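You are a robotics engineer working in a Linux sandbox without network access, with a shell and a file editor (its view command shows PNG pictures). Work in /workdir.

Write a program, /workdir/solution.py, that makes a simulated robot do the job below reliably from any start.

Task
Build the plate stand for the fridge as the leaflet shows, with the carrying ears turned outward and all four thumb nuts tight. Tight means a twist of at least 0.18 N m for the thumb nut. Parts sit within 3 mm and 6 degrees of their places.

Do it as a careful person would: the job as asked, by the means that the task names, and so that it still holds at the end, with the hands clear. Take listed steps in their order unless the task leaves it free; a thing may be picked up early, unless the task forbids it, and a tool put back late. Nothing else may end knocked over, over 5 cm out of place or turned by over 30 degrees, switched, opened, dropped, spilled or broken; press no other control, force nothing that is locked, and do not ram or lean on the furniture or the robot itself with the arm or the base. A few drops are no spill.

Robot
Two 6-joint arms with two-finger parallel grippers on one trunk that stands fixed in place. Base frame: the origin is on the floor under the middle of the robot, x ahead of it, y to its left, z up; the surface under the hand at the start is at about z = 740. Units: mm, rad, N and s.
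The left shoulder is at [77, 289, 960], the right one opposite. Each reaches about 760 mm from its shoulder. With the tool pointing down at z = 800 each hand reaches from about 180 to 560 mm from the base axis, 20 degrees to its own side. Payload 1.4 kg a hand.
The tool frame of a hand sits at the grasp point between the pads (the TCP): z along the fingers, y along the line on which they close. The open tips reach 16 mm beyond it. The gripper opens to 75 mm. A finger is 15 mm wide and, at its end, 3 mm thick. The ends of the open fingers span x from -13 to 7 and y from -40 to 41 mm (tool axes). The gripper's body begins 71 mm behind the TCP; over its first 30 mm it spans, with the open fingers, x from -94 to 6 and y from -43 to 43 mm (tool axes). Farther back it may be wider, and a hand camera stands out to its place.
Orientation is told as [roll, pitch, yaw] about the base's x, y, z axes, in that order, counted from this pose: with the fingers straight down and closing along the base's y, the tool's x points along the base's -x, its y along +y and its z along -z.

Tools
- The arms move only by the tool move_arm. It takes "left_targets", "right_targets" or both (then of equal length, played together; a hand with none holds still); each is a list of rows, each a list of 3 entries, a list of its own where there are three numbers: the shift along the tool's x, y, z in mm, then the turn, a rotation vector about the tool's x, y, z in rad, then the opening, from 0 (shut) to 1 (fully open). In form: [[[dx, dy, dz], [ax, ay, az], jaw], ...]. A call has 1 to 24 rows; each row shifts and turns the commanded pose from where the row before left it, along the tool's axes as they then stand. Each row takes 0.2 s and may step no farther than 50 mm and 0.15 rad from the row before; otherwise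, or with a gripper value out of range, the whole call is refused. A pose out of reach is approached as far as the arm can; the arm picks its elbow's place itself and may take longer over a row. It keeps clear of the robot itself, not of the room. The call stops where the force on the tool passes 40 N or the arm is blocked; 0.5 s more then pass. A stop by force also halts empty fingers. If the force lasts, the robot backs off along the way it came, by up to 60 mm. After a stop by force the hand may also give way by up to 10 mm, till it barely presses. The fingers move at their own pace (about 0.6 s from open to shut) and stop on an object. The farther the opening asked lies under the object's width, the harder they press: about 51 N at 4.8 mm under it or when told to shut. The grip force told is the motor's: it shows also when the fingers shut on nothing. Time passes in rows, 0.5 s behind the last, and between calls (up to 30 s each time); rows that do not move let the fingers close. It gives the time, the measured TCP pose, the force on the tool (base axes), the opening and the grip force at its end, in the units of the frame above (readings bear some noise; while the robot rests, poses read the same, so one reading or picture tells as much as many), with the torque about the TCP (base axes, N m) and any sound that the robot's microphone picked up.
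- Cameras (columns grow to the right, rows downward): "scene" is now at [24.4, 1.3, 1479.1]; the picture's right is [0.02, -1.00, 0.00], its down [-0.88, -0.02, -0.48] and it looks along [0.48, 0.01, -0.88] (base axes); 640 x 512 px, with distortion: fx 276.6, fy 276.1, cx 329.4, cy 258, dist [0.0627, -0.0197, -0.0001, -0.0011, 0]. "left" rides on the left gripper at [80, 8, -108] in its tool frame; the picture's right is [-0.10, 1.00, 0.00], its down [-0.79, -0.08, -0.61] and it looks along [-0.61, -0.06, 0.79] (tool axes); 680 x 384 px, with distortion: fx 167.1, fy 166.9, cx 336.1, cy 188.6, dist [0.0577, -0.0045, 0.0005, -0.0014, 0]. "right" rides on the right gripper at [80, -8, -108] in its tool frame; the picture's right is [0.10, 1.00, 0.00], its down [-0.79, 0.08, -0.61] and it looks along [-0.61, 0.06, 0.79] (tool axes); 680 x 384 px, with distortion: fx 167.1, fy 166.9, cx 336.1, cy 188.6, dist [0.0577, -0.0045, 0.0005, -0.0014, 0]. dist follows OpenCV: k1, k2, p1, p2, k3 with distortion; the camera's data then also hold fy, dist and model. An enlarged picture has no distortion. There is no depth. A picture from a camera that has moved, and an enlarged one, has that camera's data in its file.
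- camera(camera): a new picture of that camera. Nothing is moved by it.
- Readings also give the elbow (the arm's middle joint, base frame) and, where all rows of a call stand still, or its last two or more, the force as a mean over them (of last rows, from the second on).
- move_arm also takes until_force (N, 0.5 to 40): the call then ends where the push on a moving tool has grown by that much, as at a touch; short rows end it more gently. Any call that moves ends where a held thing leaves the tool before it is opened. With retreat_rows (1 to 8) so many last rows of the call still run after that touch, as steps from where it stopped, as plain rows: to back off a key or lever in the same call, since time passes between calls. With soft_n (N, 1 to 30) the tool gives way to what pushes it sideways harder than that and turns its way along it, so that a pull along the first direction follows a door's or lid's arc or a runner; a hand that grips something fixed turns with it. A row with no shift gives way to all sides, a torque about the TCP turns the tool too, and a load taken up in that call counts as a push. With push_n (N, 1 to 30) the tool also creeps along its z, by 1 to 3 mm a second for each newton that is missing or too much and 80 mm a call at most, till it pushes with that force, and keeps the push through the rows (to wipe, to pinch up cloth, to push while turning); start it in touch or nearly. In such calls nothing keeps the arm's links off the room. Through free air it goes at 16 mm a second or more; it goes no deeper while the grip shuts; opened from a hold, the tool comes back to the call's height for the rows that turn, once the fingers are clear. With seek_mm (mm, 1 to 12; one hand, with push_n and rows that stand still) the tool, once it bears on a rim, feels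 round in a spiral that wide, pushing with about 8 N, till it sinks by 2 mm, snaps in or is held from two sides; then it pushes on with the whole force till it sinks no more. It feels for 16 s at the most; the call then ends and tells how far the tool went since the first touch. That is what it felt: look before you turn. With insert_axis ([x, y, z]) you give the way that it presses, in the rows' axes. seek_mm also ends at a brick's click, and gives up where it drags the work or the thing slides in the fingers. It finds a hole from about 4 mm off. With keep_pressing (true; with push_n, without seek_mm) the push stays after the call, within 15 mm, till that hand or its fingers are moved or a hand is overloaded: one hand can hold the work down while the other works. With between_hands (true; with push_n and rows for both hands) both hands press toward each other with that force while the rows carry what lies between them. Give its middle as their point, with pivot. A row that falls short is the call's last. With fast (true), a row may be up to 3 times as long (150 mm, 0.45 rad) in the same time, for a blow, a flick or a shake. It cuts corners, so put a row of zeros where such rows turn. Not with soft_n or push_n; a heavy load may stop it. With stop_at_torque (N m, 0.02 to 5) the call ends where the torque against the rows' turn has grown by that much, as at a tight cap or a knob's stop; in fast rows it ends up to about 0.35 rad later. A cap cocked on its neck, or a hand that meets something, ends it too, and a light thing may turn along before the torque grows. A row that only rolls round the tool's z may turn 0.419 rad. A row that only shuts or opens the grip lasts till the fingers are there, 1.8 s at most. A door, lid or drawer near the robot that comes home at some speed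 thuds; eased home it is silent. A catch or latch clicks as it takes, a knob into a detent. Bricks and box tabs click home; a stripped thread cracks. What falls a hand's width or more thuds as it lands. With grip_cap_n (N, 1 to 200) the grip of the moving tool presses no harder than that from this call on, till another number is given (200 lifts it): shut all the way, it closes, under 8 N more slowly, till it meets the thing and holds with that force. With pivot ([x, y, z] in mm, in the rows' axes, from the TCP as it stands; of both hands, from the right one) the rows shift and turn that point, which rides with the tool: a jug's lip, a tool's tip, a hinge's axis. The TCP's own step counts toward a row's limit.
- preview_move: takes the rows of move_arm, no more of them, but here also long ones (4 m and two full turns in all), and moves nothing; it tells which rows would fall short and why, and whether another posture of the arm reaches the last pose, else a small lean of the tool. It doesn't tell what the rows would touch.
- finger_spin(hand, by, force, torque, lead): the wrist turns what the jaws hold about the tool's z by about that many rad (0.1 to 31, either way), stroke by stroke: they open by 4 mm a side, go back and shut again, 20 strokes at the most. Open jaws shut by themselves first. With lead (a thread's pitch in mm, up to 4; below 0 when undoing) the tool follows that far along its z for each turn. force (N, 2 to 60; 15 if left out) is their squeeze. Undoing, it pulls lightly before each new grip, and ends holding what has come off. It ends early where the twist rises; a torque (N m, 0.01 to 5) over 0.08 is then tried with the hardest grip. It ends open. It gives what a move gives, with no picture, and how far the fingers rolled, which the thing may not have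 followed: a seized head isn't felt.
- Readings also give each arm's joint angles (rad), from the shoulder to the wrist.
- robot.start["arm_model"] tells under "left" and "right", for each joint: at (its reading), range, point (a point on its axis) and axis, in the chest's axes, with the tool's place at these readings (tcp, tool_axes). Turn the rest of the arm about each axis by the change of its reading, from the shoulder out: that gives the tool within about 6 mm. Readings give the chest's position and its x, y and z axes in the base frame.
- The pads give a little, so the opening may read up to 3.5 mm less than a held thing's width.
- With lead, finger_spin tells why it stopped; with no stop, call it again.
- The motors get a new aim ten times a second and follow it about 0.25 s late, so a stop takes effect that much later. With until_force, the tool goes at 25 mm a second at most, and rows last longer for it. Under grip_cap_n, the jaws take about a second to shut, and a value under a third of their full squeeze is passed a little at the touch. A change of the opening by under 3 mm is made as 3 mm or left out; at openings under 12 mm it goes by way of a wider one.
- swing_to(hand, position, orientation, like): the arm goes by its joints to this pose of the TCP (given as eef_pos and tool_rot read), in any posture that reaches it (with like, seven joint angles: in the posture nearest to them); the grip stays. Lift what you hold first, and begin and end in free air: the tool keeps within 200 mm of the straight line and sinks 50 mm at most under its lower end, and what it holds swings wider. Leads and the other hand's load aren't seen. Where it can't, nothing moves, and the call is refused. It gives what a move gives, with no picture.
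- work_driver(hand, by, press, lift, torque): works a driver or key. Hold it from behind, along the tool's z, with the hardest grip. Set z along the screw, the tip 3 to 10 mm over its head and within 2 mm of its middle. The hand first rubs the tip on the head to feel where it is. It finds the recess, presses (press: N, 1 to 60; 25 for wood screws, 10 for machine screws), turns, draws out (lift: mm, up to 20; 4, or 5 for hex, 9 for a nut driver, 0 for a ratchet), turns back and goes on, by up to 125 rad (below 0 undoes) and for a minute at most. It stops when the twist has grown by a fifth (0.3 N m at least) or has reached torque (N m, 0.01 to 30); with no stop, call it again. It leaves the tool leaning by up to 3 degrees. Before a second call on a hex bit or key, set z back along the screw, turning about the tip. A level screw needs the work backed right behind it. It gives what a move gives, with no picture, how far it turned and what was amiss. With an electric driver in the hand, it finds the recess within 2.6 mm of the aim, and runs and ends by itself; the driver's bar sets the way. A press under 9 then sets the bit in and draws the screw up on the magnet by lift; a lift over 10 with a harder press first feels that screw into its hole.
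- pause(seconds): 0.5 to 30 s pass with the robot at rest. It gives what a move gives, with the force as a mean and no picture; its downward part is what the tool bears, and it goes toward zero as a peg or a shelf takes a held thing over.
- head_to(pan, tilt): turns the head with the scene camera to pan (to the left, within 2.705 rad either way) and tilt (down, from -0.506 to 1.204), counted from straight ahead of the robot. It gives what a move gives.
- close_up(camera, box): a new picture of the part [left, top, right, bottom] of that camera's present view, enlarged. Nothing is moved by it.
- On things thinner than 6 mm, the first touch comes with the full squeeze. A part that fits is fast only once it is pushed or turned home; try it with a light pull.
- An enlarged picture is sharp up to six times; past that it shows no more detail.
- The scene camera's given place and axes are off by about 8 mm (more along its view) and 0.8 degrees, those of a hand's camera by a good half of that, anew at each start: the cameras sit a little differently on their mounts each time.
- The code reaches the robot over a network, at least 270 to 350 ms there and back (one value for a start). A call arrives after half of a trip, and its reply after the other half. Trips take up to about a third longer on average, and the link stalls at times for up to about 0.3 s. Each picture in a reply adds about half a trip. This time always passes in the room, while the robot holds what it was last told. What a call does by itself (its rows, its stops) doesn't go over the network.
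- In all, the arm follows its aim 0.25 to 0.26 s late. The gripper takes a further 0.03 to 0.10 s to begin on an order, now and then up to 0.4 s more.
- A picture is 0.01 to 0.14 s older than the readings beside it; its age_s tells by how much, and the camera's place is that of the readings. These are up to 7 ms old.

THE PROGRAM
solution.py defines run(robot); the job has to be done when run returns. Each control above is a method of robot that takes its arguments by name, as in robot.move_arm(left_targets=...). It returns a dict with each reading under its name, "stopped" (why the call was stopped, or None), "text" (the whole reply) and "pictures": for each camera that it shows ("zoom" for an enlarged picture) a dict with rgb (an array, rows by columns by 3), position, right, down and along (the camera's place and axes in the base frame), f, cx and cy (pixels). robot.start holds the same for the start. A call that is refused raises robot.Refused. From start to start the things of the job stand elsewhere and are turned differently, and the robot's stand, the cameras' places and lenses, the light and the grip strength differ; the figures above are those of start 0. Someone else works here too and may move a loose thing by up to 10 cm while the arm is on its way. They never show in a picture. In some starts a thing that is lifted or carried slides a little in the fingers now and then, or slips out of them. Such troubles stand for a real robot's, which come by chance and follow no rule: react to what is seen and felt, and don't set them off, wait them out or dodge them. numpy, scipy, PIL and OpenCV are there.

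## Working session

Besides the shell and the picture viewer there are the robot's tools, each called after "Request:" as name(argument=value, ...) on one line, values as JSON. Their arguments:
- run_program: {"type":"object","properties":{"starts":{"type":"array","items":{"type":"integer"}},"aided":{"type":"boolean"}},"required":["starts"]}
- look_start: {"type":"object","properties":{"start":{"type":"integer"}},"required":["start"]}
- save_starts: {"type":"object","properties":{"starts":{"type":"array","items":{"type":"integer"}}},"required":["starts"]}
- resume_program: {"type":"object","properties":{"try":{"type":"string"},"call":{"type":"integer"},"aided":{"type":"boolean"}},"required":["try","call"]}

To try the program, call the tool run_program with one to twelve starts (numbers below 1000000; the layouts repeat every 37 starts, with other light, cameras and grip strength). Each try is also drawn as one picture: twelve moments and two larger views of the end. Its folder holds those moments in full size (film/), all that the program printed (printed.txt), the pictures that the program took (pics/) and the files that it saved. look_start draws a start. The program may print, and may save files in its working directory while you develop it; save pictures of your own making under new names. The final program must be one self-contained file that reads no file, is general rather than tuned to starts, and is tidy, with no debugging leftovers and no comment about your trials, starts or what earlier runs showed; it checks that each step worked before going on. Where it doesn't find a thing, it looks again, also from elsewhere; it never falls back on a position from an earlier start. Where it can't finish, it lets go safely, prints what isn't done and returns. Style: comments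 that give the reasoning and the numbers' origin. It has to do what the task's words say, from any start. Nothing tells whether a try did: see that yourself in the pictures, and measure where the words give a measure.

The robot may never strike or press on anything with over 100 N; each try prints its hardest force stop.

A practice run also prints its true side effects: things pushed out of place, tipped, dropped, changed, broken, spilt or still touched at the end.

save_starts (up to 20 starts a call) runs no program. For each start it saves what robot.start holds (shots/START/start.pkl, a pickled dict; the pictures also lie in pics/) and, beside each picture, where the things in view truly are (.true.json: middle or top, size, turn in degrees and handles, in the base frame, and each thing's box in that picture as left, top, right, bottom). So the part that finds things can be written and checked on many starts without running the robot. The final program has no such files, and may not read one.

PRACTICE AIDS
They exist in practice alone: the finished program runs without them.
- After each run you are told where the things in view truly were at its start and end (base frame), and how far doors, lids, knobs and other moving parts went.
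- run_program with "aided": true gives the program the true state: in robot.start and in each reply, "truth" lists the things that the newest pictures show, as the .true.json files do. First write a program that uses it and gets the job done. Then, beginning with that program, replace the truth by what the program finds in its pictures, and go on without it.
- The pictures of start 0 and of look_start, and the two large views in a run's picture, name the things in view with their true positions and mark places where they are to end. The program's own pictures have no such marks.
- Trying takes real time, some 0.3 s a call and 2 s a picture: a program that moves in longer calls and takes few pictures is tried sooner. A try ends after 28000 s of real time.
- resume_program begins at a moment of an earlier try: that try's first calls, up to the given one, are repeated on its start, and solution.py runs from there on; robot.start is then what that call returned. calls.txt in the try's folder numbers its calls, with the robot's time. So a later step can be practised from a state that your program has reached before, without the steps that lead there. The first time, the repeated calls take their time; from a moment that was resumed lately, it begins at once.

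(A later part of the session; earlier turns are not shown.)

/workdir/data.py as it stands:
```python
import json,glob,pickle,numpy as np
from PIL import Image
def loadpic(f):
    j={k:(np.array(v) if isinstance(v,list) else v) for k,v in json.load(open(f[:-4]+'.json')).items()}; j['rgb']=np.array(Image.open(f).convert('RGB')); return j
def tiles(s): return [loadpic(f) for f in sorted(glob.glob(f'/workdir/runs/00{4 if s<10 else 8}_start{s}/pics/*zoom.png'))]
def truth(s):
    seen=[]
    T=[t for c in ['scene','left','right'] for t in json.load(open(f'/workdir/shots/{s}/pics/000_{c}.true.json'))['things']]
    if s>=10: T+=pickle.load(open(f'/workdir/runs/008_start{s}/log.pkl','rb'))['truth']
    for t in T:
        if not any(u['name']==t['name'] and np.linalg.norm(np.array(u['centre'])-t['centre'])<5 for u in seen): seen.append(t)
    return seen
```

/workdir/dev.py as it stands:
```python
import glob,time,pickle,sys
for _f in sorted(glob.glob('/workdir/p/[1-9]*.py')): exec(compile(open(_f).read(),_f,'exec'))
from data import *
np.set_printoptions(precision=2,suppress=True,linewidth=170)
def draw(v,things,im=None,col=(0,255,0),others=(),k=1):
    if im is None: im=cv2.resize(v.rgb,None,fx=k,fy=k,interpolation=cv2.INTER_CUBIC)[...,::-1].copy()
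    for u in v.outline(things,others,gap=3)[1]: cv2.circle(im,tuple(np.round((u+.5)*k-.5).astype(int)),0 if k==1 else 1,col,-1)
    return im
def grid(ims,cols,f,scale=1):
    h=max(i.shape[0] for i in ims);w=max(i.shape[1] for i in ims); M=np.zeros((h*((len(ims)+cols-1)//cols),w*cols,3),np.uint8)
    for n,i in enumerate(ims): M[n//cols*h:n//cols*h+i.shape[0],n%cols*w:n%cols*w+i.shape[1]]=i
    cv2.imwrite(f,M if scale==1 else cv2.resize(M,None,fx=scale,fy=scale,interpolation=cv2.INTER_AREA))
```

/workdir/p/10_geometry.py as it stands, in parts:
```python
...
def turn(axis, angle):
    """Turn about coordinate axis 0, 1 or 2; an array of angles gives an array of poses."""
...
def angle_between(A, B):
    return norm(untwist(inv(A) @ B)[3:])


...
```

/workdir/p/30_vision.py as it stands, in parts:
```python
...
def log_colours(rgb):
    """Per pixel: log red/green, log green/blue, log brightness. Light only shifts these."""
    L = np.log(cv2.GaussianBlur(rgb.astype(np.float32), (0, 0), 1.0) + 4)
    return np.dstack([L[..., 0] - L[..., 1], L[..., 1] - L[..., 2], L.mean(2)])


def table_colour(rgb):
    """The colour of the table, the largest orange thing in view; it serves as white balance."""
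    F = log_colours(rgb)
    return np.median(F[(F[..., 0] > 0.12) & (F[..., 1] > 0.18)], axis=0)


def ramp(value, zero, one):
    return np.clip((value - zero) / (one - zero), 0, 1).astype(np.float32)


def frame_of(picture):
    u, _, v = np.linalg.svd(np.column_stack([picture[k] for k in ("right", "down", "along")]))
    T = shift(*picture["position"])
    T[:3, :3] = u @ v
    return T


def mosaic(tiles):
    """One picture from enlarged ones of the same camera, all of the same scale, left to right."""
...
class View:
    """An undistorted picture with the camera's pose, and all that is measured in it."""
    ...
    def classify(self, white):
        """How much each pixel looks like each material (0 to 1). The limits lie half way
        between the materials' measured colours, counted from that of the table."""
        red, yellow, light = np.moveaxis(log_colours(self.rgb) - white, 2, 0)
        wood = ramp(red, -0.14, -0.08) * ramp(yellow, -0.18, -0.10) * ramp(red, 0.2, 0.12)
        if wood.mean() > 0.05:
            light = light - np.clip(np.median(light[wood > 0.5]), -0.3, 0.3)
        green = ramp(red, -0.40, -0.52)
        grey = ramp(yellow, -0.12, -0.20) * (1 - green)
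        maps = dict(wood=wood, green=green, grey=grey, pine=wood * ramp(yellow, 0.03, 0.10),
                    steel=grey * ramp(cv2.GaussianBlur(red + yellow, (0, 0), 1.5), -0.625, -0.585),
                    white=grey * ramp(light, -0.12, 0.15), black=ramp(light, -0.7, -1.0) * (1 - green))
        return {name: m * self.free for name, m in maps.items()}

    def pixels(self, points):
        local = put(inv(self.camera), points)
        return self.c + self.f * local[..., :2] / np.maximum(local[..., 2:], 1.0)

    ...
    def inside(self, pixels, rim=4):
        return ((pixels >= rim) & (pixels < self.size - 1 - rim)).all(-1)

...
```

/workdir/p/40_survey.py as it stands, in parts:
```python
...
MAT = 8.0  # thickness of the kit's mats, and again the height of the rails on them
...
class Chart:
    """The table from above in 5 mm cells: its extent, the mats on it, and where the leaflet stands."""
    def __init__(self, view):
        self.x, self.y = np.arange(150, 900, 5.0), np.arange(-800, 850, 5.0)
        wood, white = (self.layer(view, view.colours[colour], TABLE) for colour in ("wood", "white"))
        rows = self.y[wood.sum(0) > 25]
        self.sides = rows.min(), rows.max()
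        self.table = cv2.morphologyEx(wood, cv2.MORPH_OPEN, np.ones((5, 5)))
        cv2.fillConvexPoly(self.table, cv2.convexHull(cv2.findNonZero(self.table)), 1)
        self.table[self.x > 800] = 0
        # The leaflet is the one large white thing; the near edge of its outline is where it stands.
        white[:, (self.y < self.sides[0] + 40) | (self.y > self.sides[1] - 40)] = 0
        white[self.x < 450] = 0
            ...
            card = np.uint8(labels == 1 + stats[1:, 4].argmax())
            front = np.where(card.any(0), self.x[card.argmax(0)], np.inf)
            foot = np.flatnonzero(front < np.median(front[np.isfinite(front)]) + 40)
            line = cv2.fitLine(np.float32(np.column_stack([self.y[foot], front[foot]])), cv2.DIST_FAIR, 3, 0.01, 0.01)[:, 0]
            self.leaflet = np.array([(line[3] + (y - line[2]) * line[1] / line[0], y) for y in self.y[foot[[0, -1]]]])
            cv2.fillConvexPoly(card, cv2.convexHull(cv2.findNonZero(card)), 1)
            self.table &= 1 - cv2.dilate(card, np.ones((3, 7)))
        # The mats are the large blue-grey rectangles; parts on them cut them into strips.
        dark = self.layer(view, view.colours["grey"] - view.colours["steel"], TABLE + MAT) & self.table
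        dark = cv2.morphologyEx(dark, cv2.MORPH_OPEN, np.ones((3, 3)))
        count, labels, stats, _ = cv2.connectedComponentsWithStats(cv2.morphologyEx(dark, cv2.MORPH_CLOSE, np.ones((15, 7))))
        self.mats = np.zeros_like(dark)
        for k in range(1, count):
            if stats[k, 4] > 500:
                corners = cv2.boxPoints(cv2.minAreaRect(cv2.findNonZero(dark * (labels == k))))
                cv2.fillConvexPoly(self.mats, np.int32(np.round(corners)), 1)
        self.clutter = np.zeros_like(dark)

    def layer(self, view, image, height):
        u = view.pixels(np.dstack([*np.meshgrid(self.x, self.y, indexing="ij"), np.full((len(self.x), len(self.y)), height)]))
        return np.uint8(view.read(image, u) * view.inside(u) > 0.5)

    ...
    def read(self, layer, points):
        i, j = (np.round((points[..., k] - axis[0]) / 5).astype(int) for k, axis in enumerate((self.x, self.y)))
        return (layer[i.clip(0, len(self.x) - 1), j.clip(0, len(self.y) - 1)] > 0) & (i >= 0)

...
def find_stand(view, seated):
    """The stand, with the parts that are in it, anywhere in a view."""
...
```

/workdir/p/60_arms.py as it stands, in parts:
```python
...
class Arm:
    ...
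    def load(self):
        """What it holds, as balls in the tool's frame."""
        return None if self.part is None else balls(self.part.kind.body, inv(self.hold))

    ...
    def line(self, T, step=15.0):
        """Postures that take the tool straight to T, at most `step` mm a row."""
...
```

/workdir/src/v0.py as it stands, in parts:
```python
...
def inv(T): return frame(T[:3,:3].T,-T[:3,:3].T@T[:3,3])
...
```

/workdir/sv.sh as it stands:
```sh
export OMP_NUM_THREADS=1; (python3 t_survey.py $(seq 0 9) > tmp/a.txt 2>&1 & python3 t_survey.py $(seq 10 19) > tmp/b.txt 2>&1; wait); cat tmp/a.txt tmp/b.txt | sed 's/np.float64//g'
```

View /workdir/tmp/m.png

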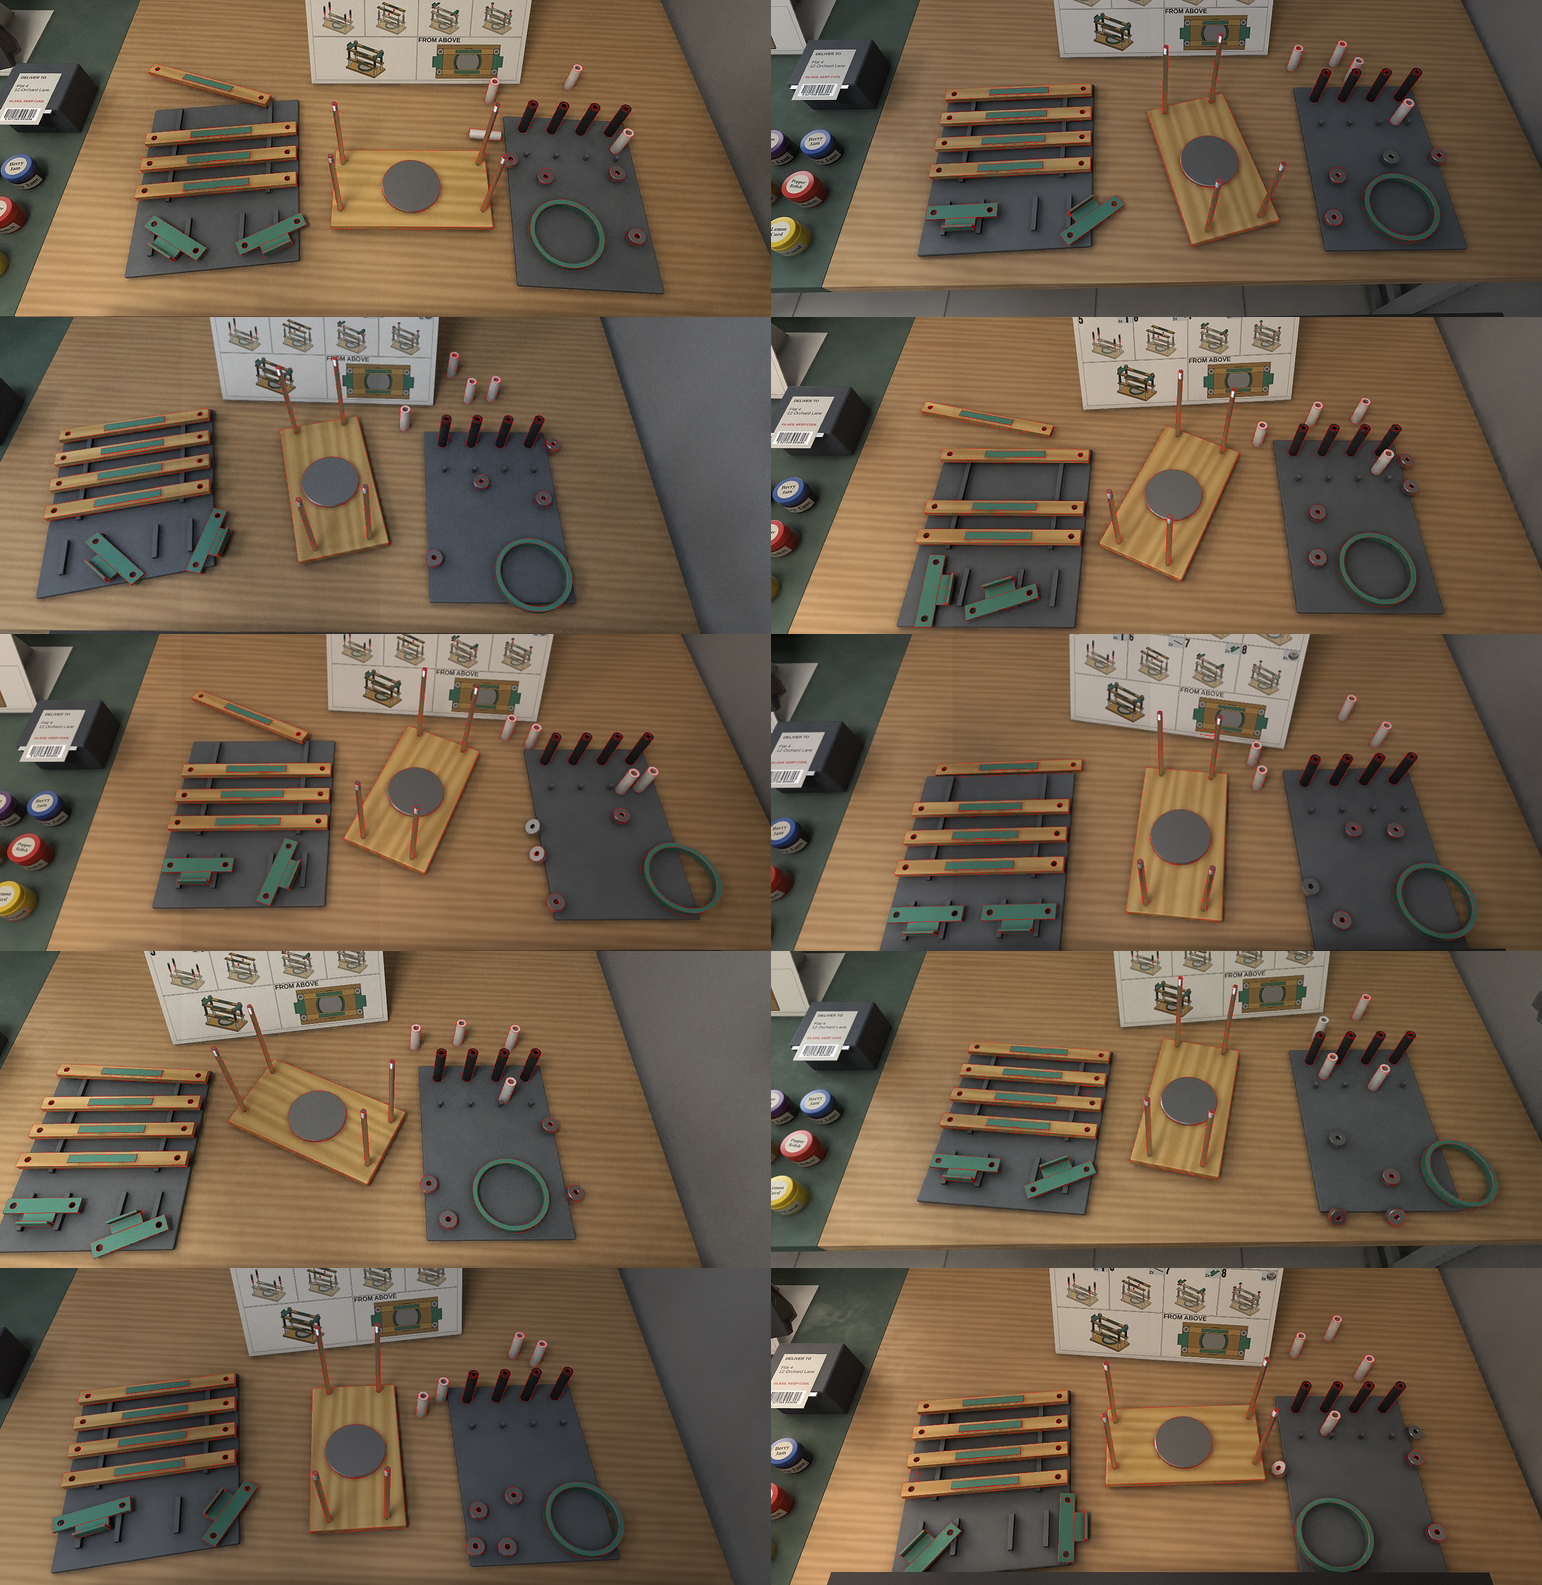

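```bash
cd /workdir; cat > t_chart.py <<'E'
exec(open('/workdir/dev.py').read())
ims=[]
for s in map(int,sys.argv[1:]):
    P=mosaic(tiles(s)); white=table_colour(P['rgb']); B=pickle.load(open(f'tmp/sv{s}.pkl','rb'))[0]
    try: C=pickle.load(open(f'tmp/cam{s}.pkl','rb'))
    except Exception:
        v=View(P,frame_of(P),white); f=find_stand(v,[]); X=f.X if angle_between(B,f.X)<1.5 else f.X@turn(2,np.pi)
        C=B@inv(X)@frame_of(P); pickle.dump(C,open(f'tmp/cam{s}.pkl','wb'))
    v=View(P,C,white,[([PLATE],np.eye(4))]); ch=Chart(v)
    u=v.pixels(np.dstack([*np.meshgrid(np.arange(150,900,2.5),np.arange(-800,850,2.5),indexing='ij'),np.full((300,660),TABLE+4)]))
    im=np.ascontiguousarray((v.read(v.rgb,u)*v.inside(u)[...,None])[...,::-1]).astype(np.uint8)
    for L,c in((ch.table,(255,255,0)),(ch.mats,(0,0,255))):
        cv2.drawContours(im,cv2.findContours(cv2.resize(L,None,fx=2,fy=2,interpolation=0),cv2.RETR_LIST,cv2.CHAIN_APPROX_NONE)[0],-1,c,1)
    if ch.leaflet is not None: cv2.line(im,*[(int((y+800)/2.5),int((x-150)/2.5)) for x,y in ch.leaflet],(0,255,0),2)
    ims.append(im[::-1,::-1][30:,40:-40]); print(s,ch.sides)
grid(ims,3,'tmp/m.png',0.9)
E
python3 - <<'E'
import re
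s=open('p/40_survey.py').read()
s=s.replace('''self.layer(view, view.colours["grey"] - view.colours["steel"], TABLE + MAT) & self.table''','''self.layer(view, view.colours["grey"] - view.colours["white"], TABLE + MAT) & cv2.erode(self.table, np.ones((3, 9)))''')
open('p/40_survey.py','w').write(s)
E
python3 t_chart.py 1 2 4 5 6 8 9 10 11 12 13 16 17 18 19 | tr '\n' ' ' | sed 's/np.float64//g'
```

```text
1 ((-680.0), (520.0)) 2 ((-480.0), (720.0)) 4 ((-680.0), (520.0)) 5 ((-630.0), (570.0)) 6 ((-480.0), (715.0)) 8 ((-530.0), (665.0)) 9 ((-630.0), (565.0)) 10 ((-630.0), (565.0)) 11 ((-480.0), (715.0)) 12 ((-530.0), (665.0)) 13 ((-530.0), (665.0)) 16 ((-580.0), (615.0)) 17 ((-530.0), (665.0)) 18 ((-530.0), (665.0)) 19 ((-480.0), (720.0)) 
```

View /workdir/tmp/m.png

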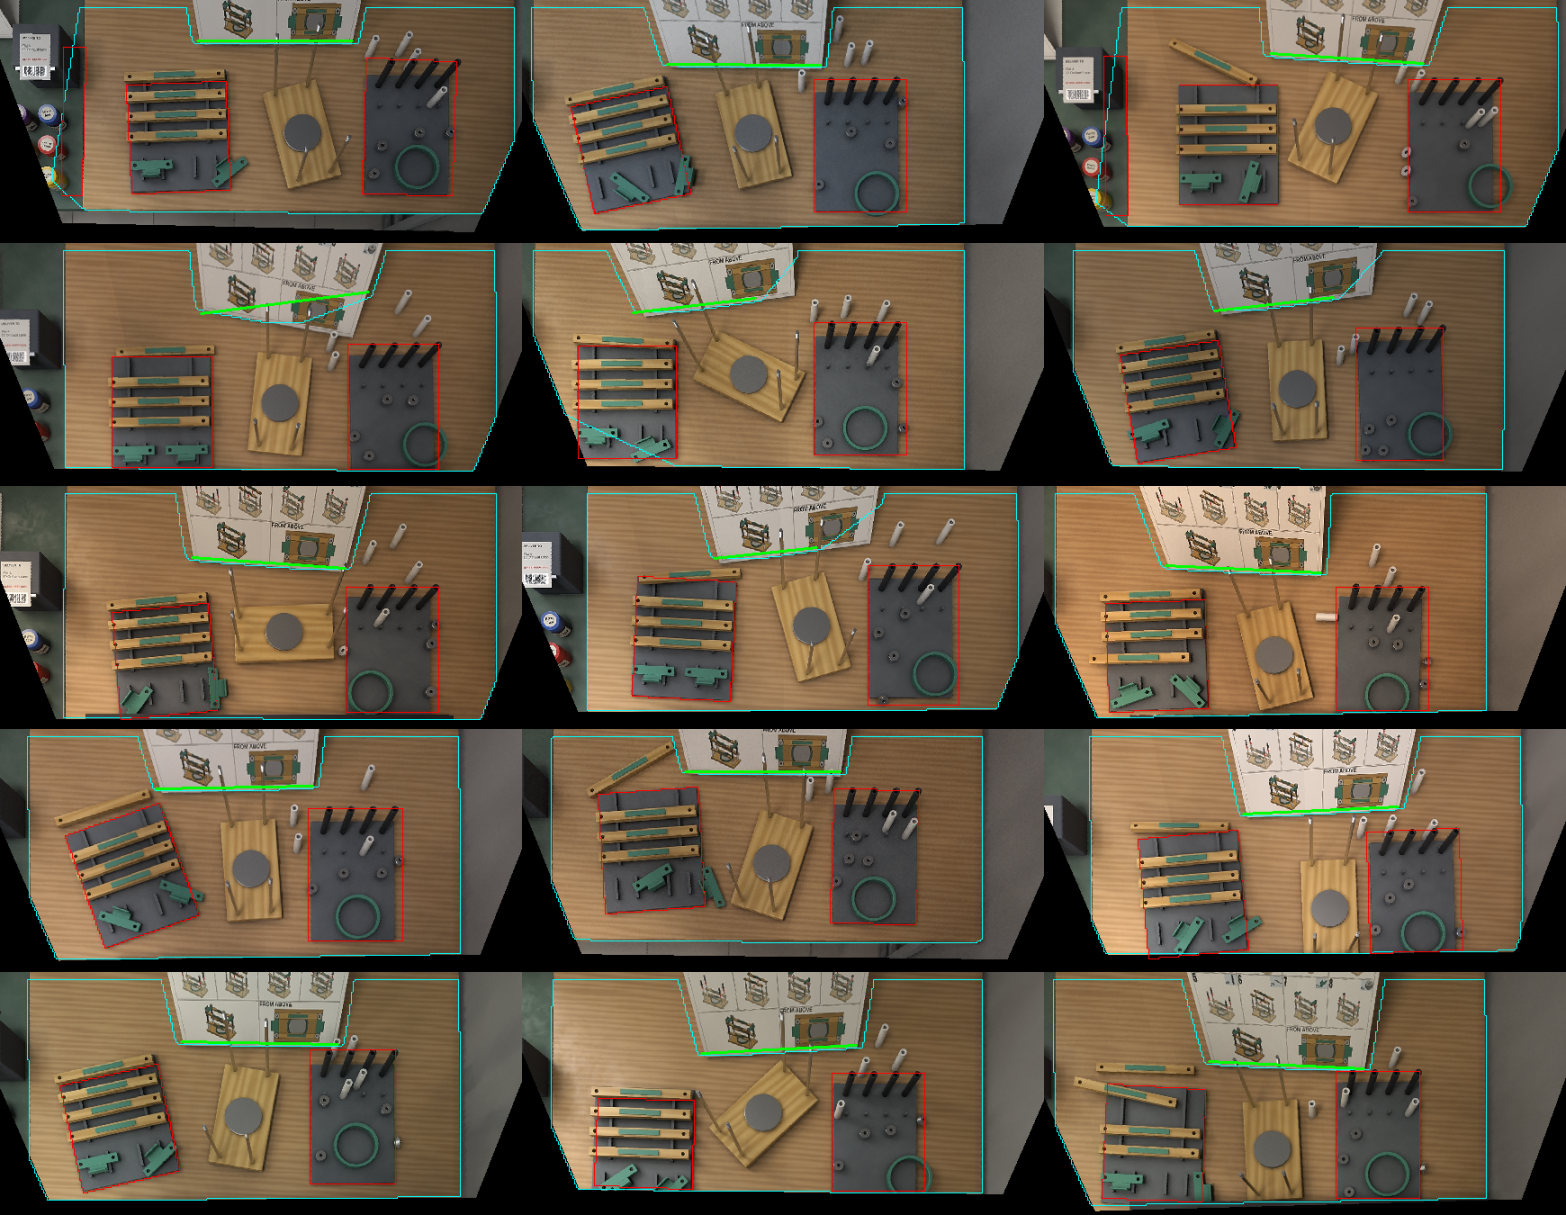

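```bash
cd /workdir; python3 - <<'E'
s=open('p/40_survey.py').read()
a=s.index('        wood, white = (self.layer'); b=s.index('        self.clutter = np.zeros_like(dark)')
s=s[:a]+'''        wood = cv2.morphologyEx(self.layer(view, view.colours["wood"], TABLE), cv2.MORPH_OPEN, np.ones((3, 3)))
        self.sides = self.y[wood.sum(0) > 25][[0, -1]]
        front = self.x[wood.sum(1) > 40][0]
        self.table = np.uint8(np.outer((self.x >= front) & (self.x < 800), abs(self.y - self.sides.mean()) <= np.ptp(self.sides) / 2))
        inner = cv2.erode(self.table, np.ones((1, 9)))
        # The leaflet is the one large pale thing; the near edge of its outline is where it stands.
        pale = self.layer(view, view.colours["paper"], TABLE) & inner & (self.x > 450)[:, None]
        card = cv2.morphologyEx(cv2.morphologyEx(pale, cv2.MORPH_CLOSE, np.ones((3, 3))), cv2.MORPH_OPEN, np.ones((2, 15)))
        _, labels, stats, _ = cv2.connectedComponentsWithStats(cv2.morphologyEx(card, cv2.MORPH_CLOSE, np.ones((9, 3))))
        self.leaflet = None
        if len(stats) > 1 and stats[1:, 4].max() > 400:
            card = np.uint8(labels == 1 + stats[1:, 4].argmax())
            cv2.fillConvexPoly(card, cv2.convexHull(cv2.findNonZero(card)), 1)
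            near = np.where(card.any(0), self.x[card.argmax(0)], np.inf)
            foot = np.flatnonzero(near < np.median(near[np.isfinite(near)]) + 45)
            line = cv2.fitLine(np.float32(np.column_stack([self.y[foot], near[foot]])), cv2.DIST_FAIR, 3, 0.01, 0.01)[:, 0]
            self.leaflet = np.array([(line[3] + (y - line[2]) * line[1] / line[0], y) for y in self.y[foot[[0, -1]]]])
            self.table &= 1 - cv2.dilate(card, np.ones((3, 7)))
        # The mats are the large blue-grey rectangles; parts on them cut them into strips.
        dark = self.layer(view, view.colours["grey"] - view.colours["white"], TABLE + MAT) & self.table & inner
        dark = cv2.morphologyEx(dark, cv2.MORPH_OPEN, np.ones((3, 11)))
        count, labels, stats, _ = cv2.connectedComponentsWithStats(cv2.morphologyEx(dark, cv2.MORPH_CLOSE, np.ones((15, 7))))
        self.mats = np.zeros_like(dark)
        for k in range(1, count):
            if stats[k, 4] > 500:
                corners = cv2.boxPoints(cv2.minAreaRect(cv2.findNonZero(dark * (labels == k))))
                cv2.fillConvexPoly(self.mats, np.int32(np.round(corners)), 1)
'''+s[b:]
open('p/40_survey.py','w').write(s)
s=open('p/30_vision.py').read()
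s=s.replace('''white=grey * ramp(light, -0.12, 0.15), black''','''paper=ramp(yellow, -0.08, -0.14) * ramp(light, -0.25, -0.1) * (1 - green),
                    white=grey * ramp(light, -0.12, 0.15), black''')
open('p/30_vision.py','w').write(s)
E
python3 t_chart.py $(seq 0 19) >/dev/null; python3 -c "
import cv2;im=cv2.imread('tmp/m.png');cv2.imwrite('tmp/m.png',cv2.resize(im,None,fx=.8,fy=.8,interpolation=cv2.INTER_AREA))"
```

```text
(no output)
```

View /workdir/tmp/m.png

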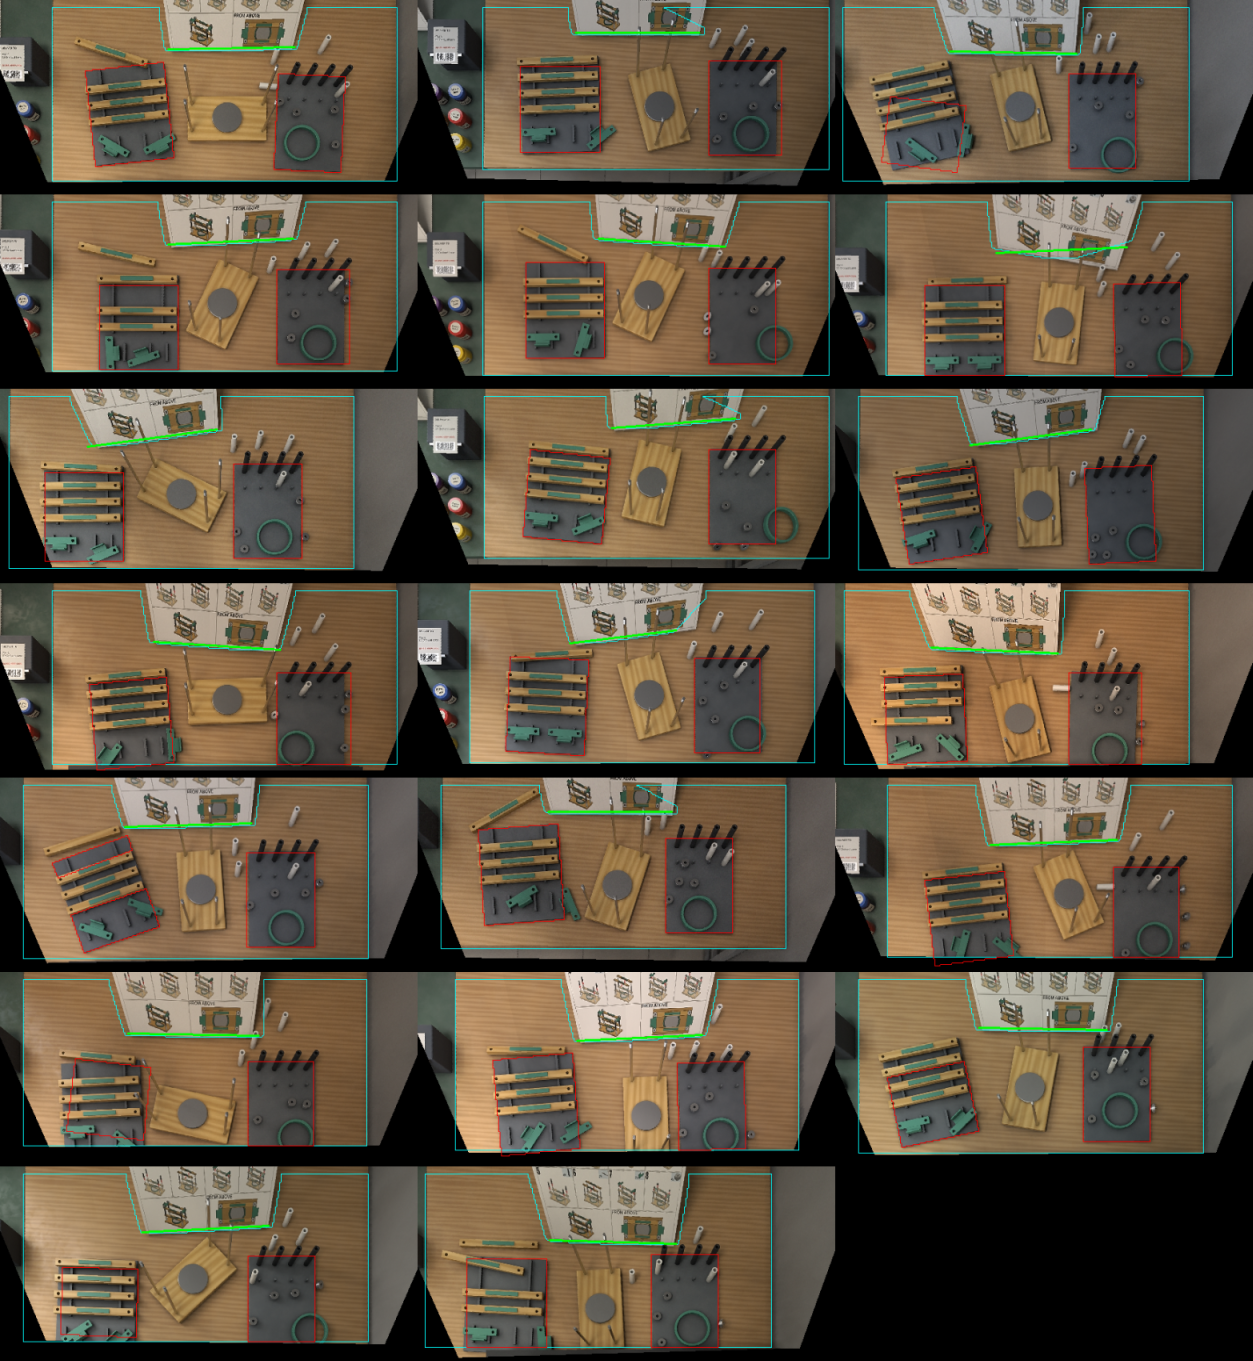

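```bash
cd /workdir; cat > /tmp/a.py <<'E'
exec(open('/workdir/dev.py').read())
ims=[]
for s in (2,5,15,11):
    P=mosaic(tiles(s)); white=table_colour(P['rgb']); F=log_colours(P['rgb'])-white
    v=View(P,np.eye(4),white)
    ims+= [cv2.applyColorMap(np.uint8(np.clip((F[...,2]+1)/1.6,0,1)*255),cv2.COLORMAP_JET),np.uint8(255*np.dstack([v.colours['grey'],v.colours['paper'],v.colours['black']]))]
grid(ims,2,'tmp/m.png',0.5)
E
python3 /tmp/a.py
```

```text
(no output)
```

View /workdir/tmp/m.png

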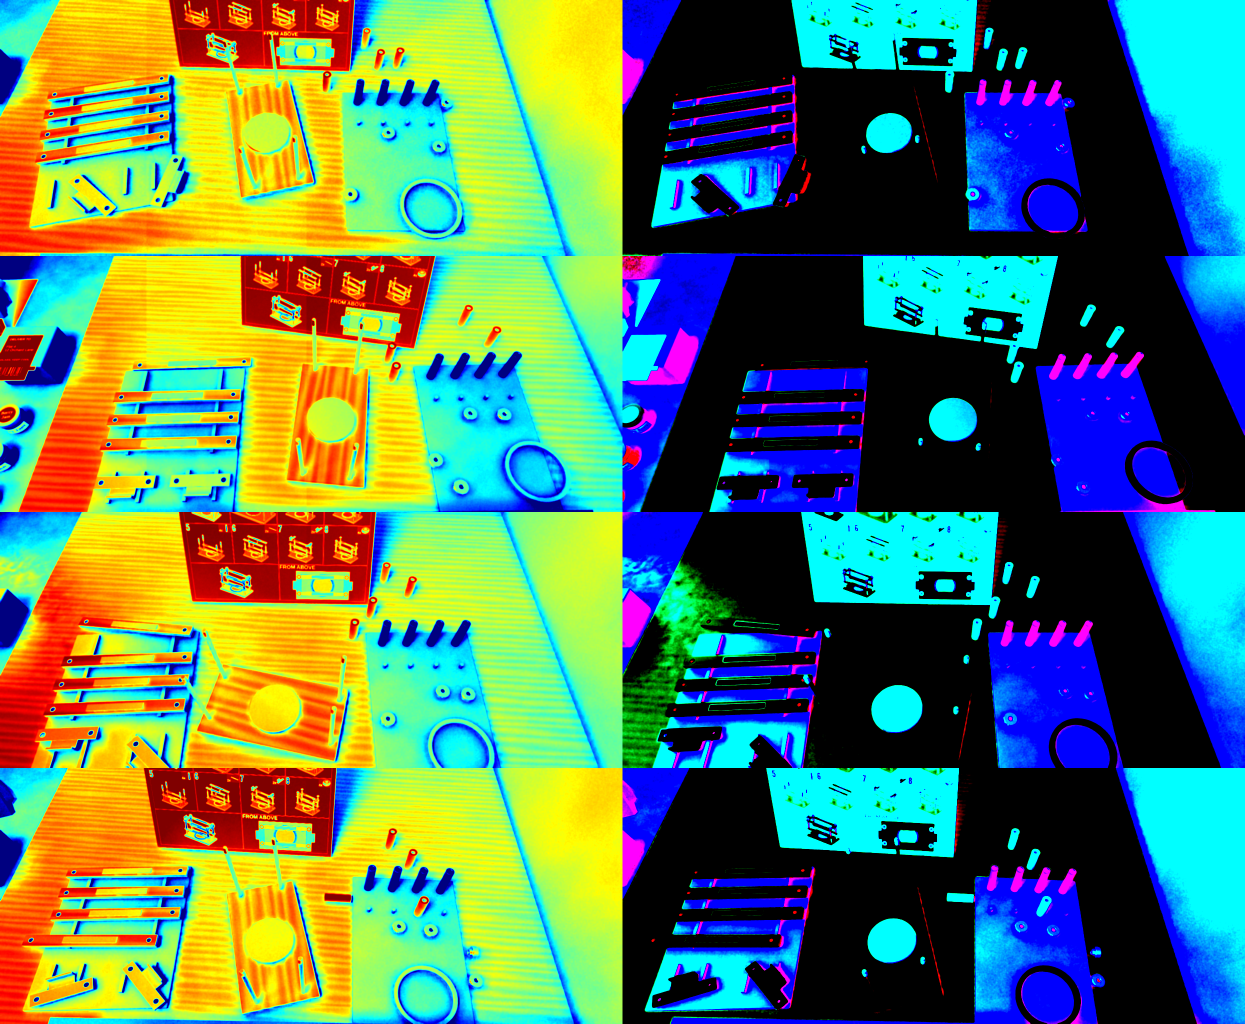

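```bash
cd /workdir; python3 - <<'E'
s=open('p/40_survey.py').read()
a=s.index('        pale = self.layer'); b=s.index('        self.leaflet = None')
s=s[:a]+'''        white = self.layer(view, view.colours["white"], TABLE) & inner & (self.x > 500)[:, None]
        card = cv2.morphologyEx(white, cv2.MORPH_CLOSE, np.ones((1, 5)))
        cv2.drawContours(card, cv2.findContours(card, cv2.RETR_EXTERNAL, cv2.CHAIN_APPROX_SIMPLE)[0], -1, 1, -1)
        _, labels, stats, _ = cv2.connectedComponentsWithStats(cv2.morphologyEx(card, cv2.MORPH_OPEN, np.ones((7, 9))))
'''+s[b:]
s=s.replace('''view.colours["grey"] - view.colours["white"], TABLE + MAT) & self.table & inner
        dark = cv2.morphologyEx(dark, cv2.MORPH_OPEN, np.ones((3, 11)))''','''view.colours["grey"], TABLE + MAT) & self.table & inner
        dark = cv2.morphologyEx(dark, cv2.MORPH_OPEN, np.ones((3, 7)))''')
s=s.replace("np.ones((15, 7))))\n        self.mats","np.ones((17, 7))))\n        self.mats")
open('p/40_survey.py','w').write(s)
s=open('p/30_vision.py').read()
s=s.replace('''paper=ramp(yellow, -0.08, -0.14) * ramp(light, -0.25, -0.1) * (1 - green),
                    white=''','''white=''')
open('p/30_vision.py','w').write(s)
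E
python3 t_chart.py $(seq 0 19) >/dev/null; python3 -c "
import cv2;im=cv2.imread('tmp/m.png');cv2.imwrite('tmp/m.png',cv2.resize(im,None,fx=.8,fy=.8,interpolation=cv2.INTER_AREA))"
```

```text
(no output)
```

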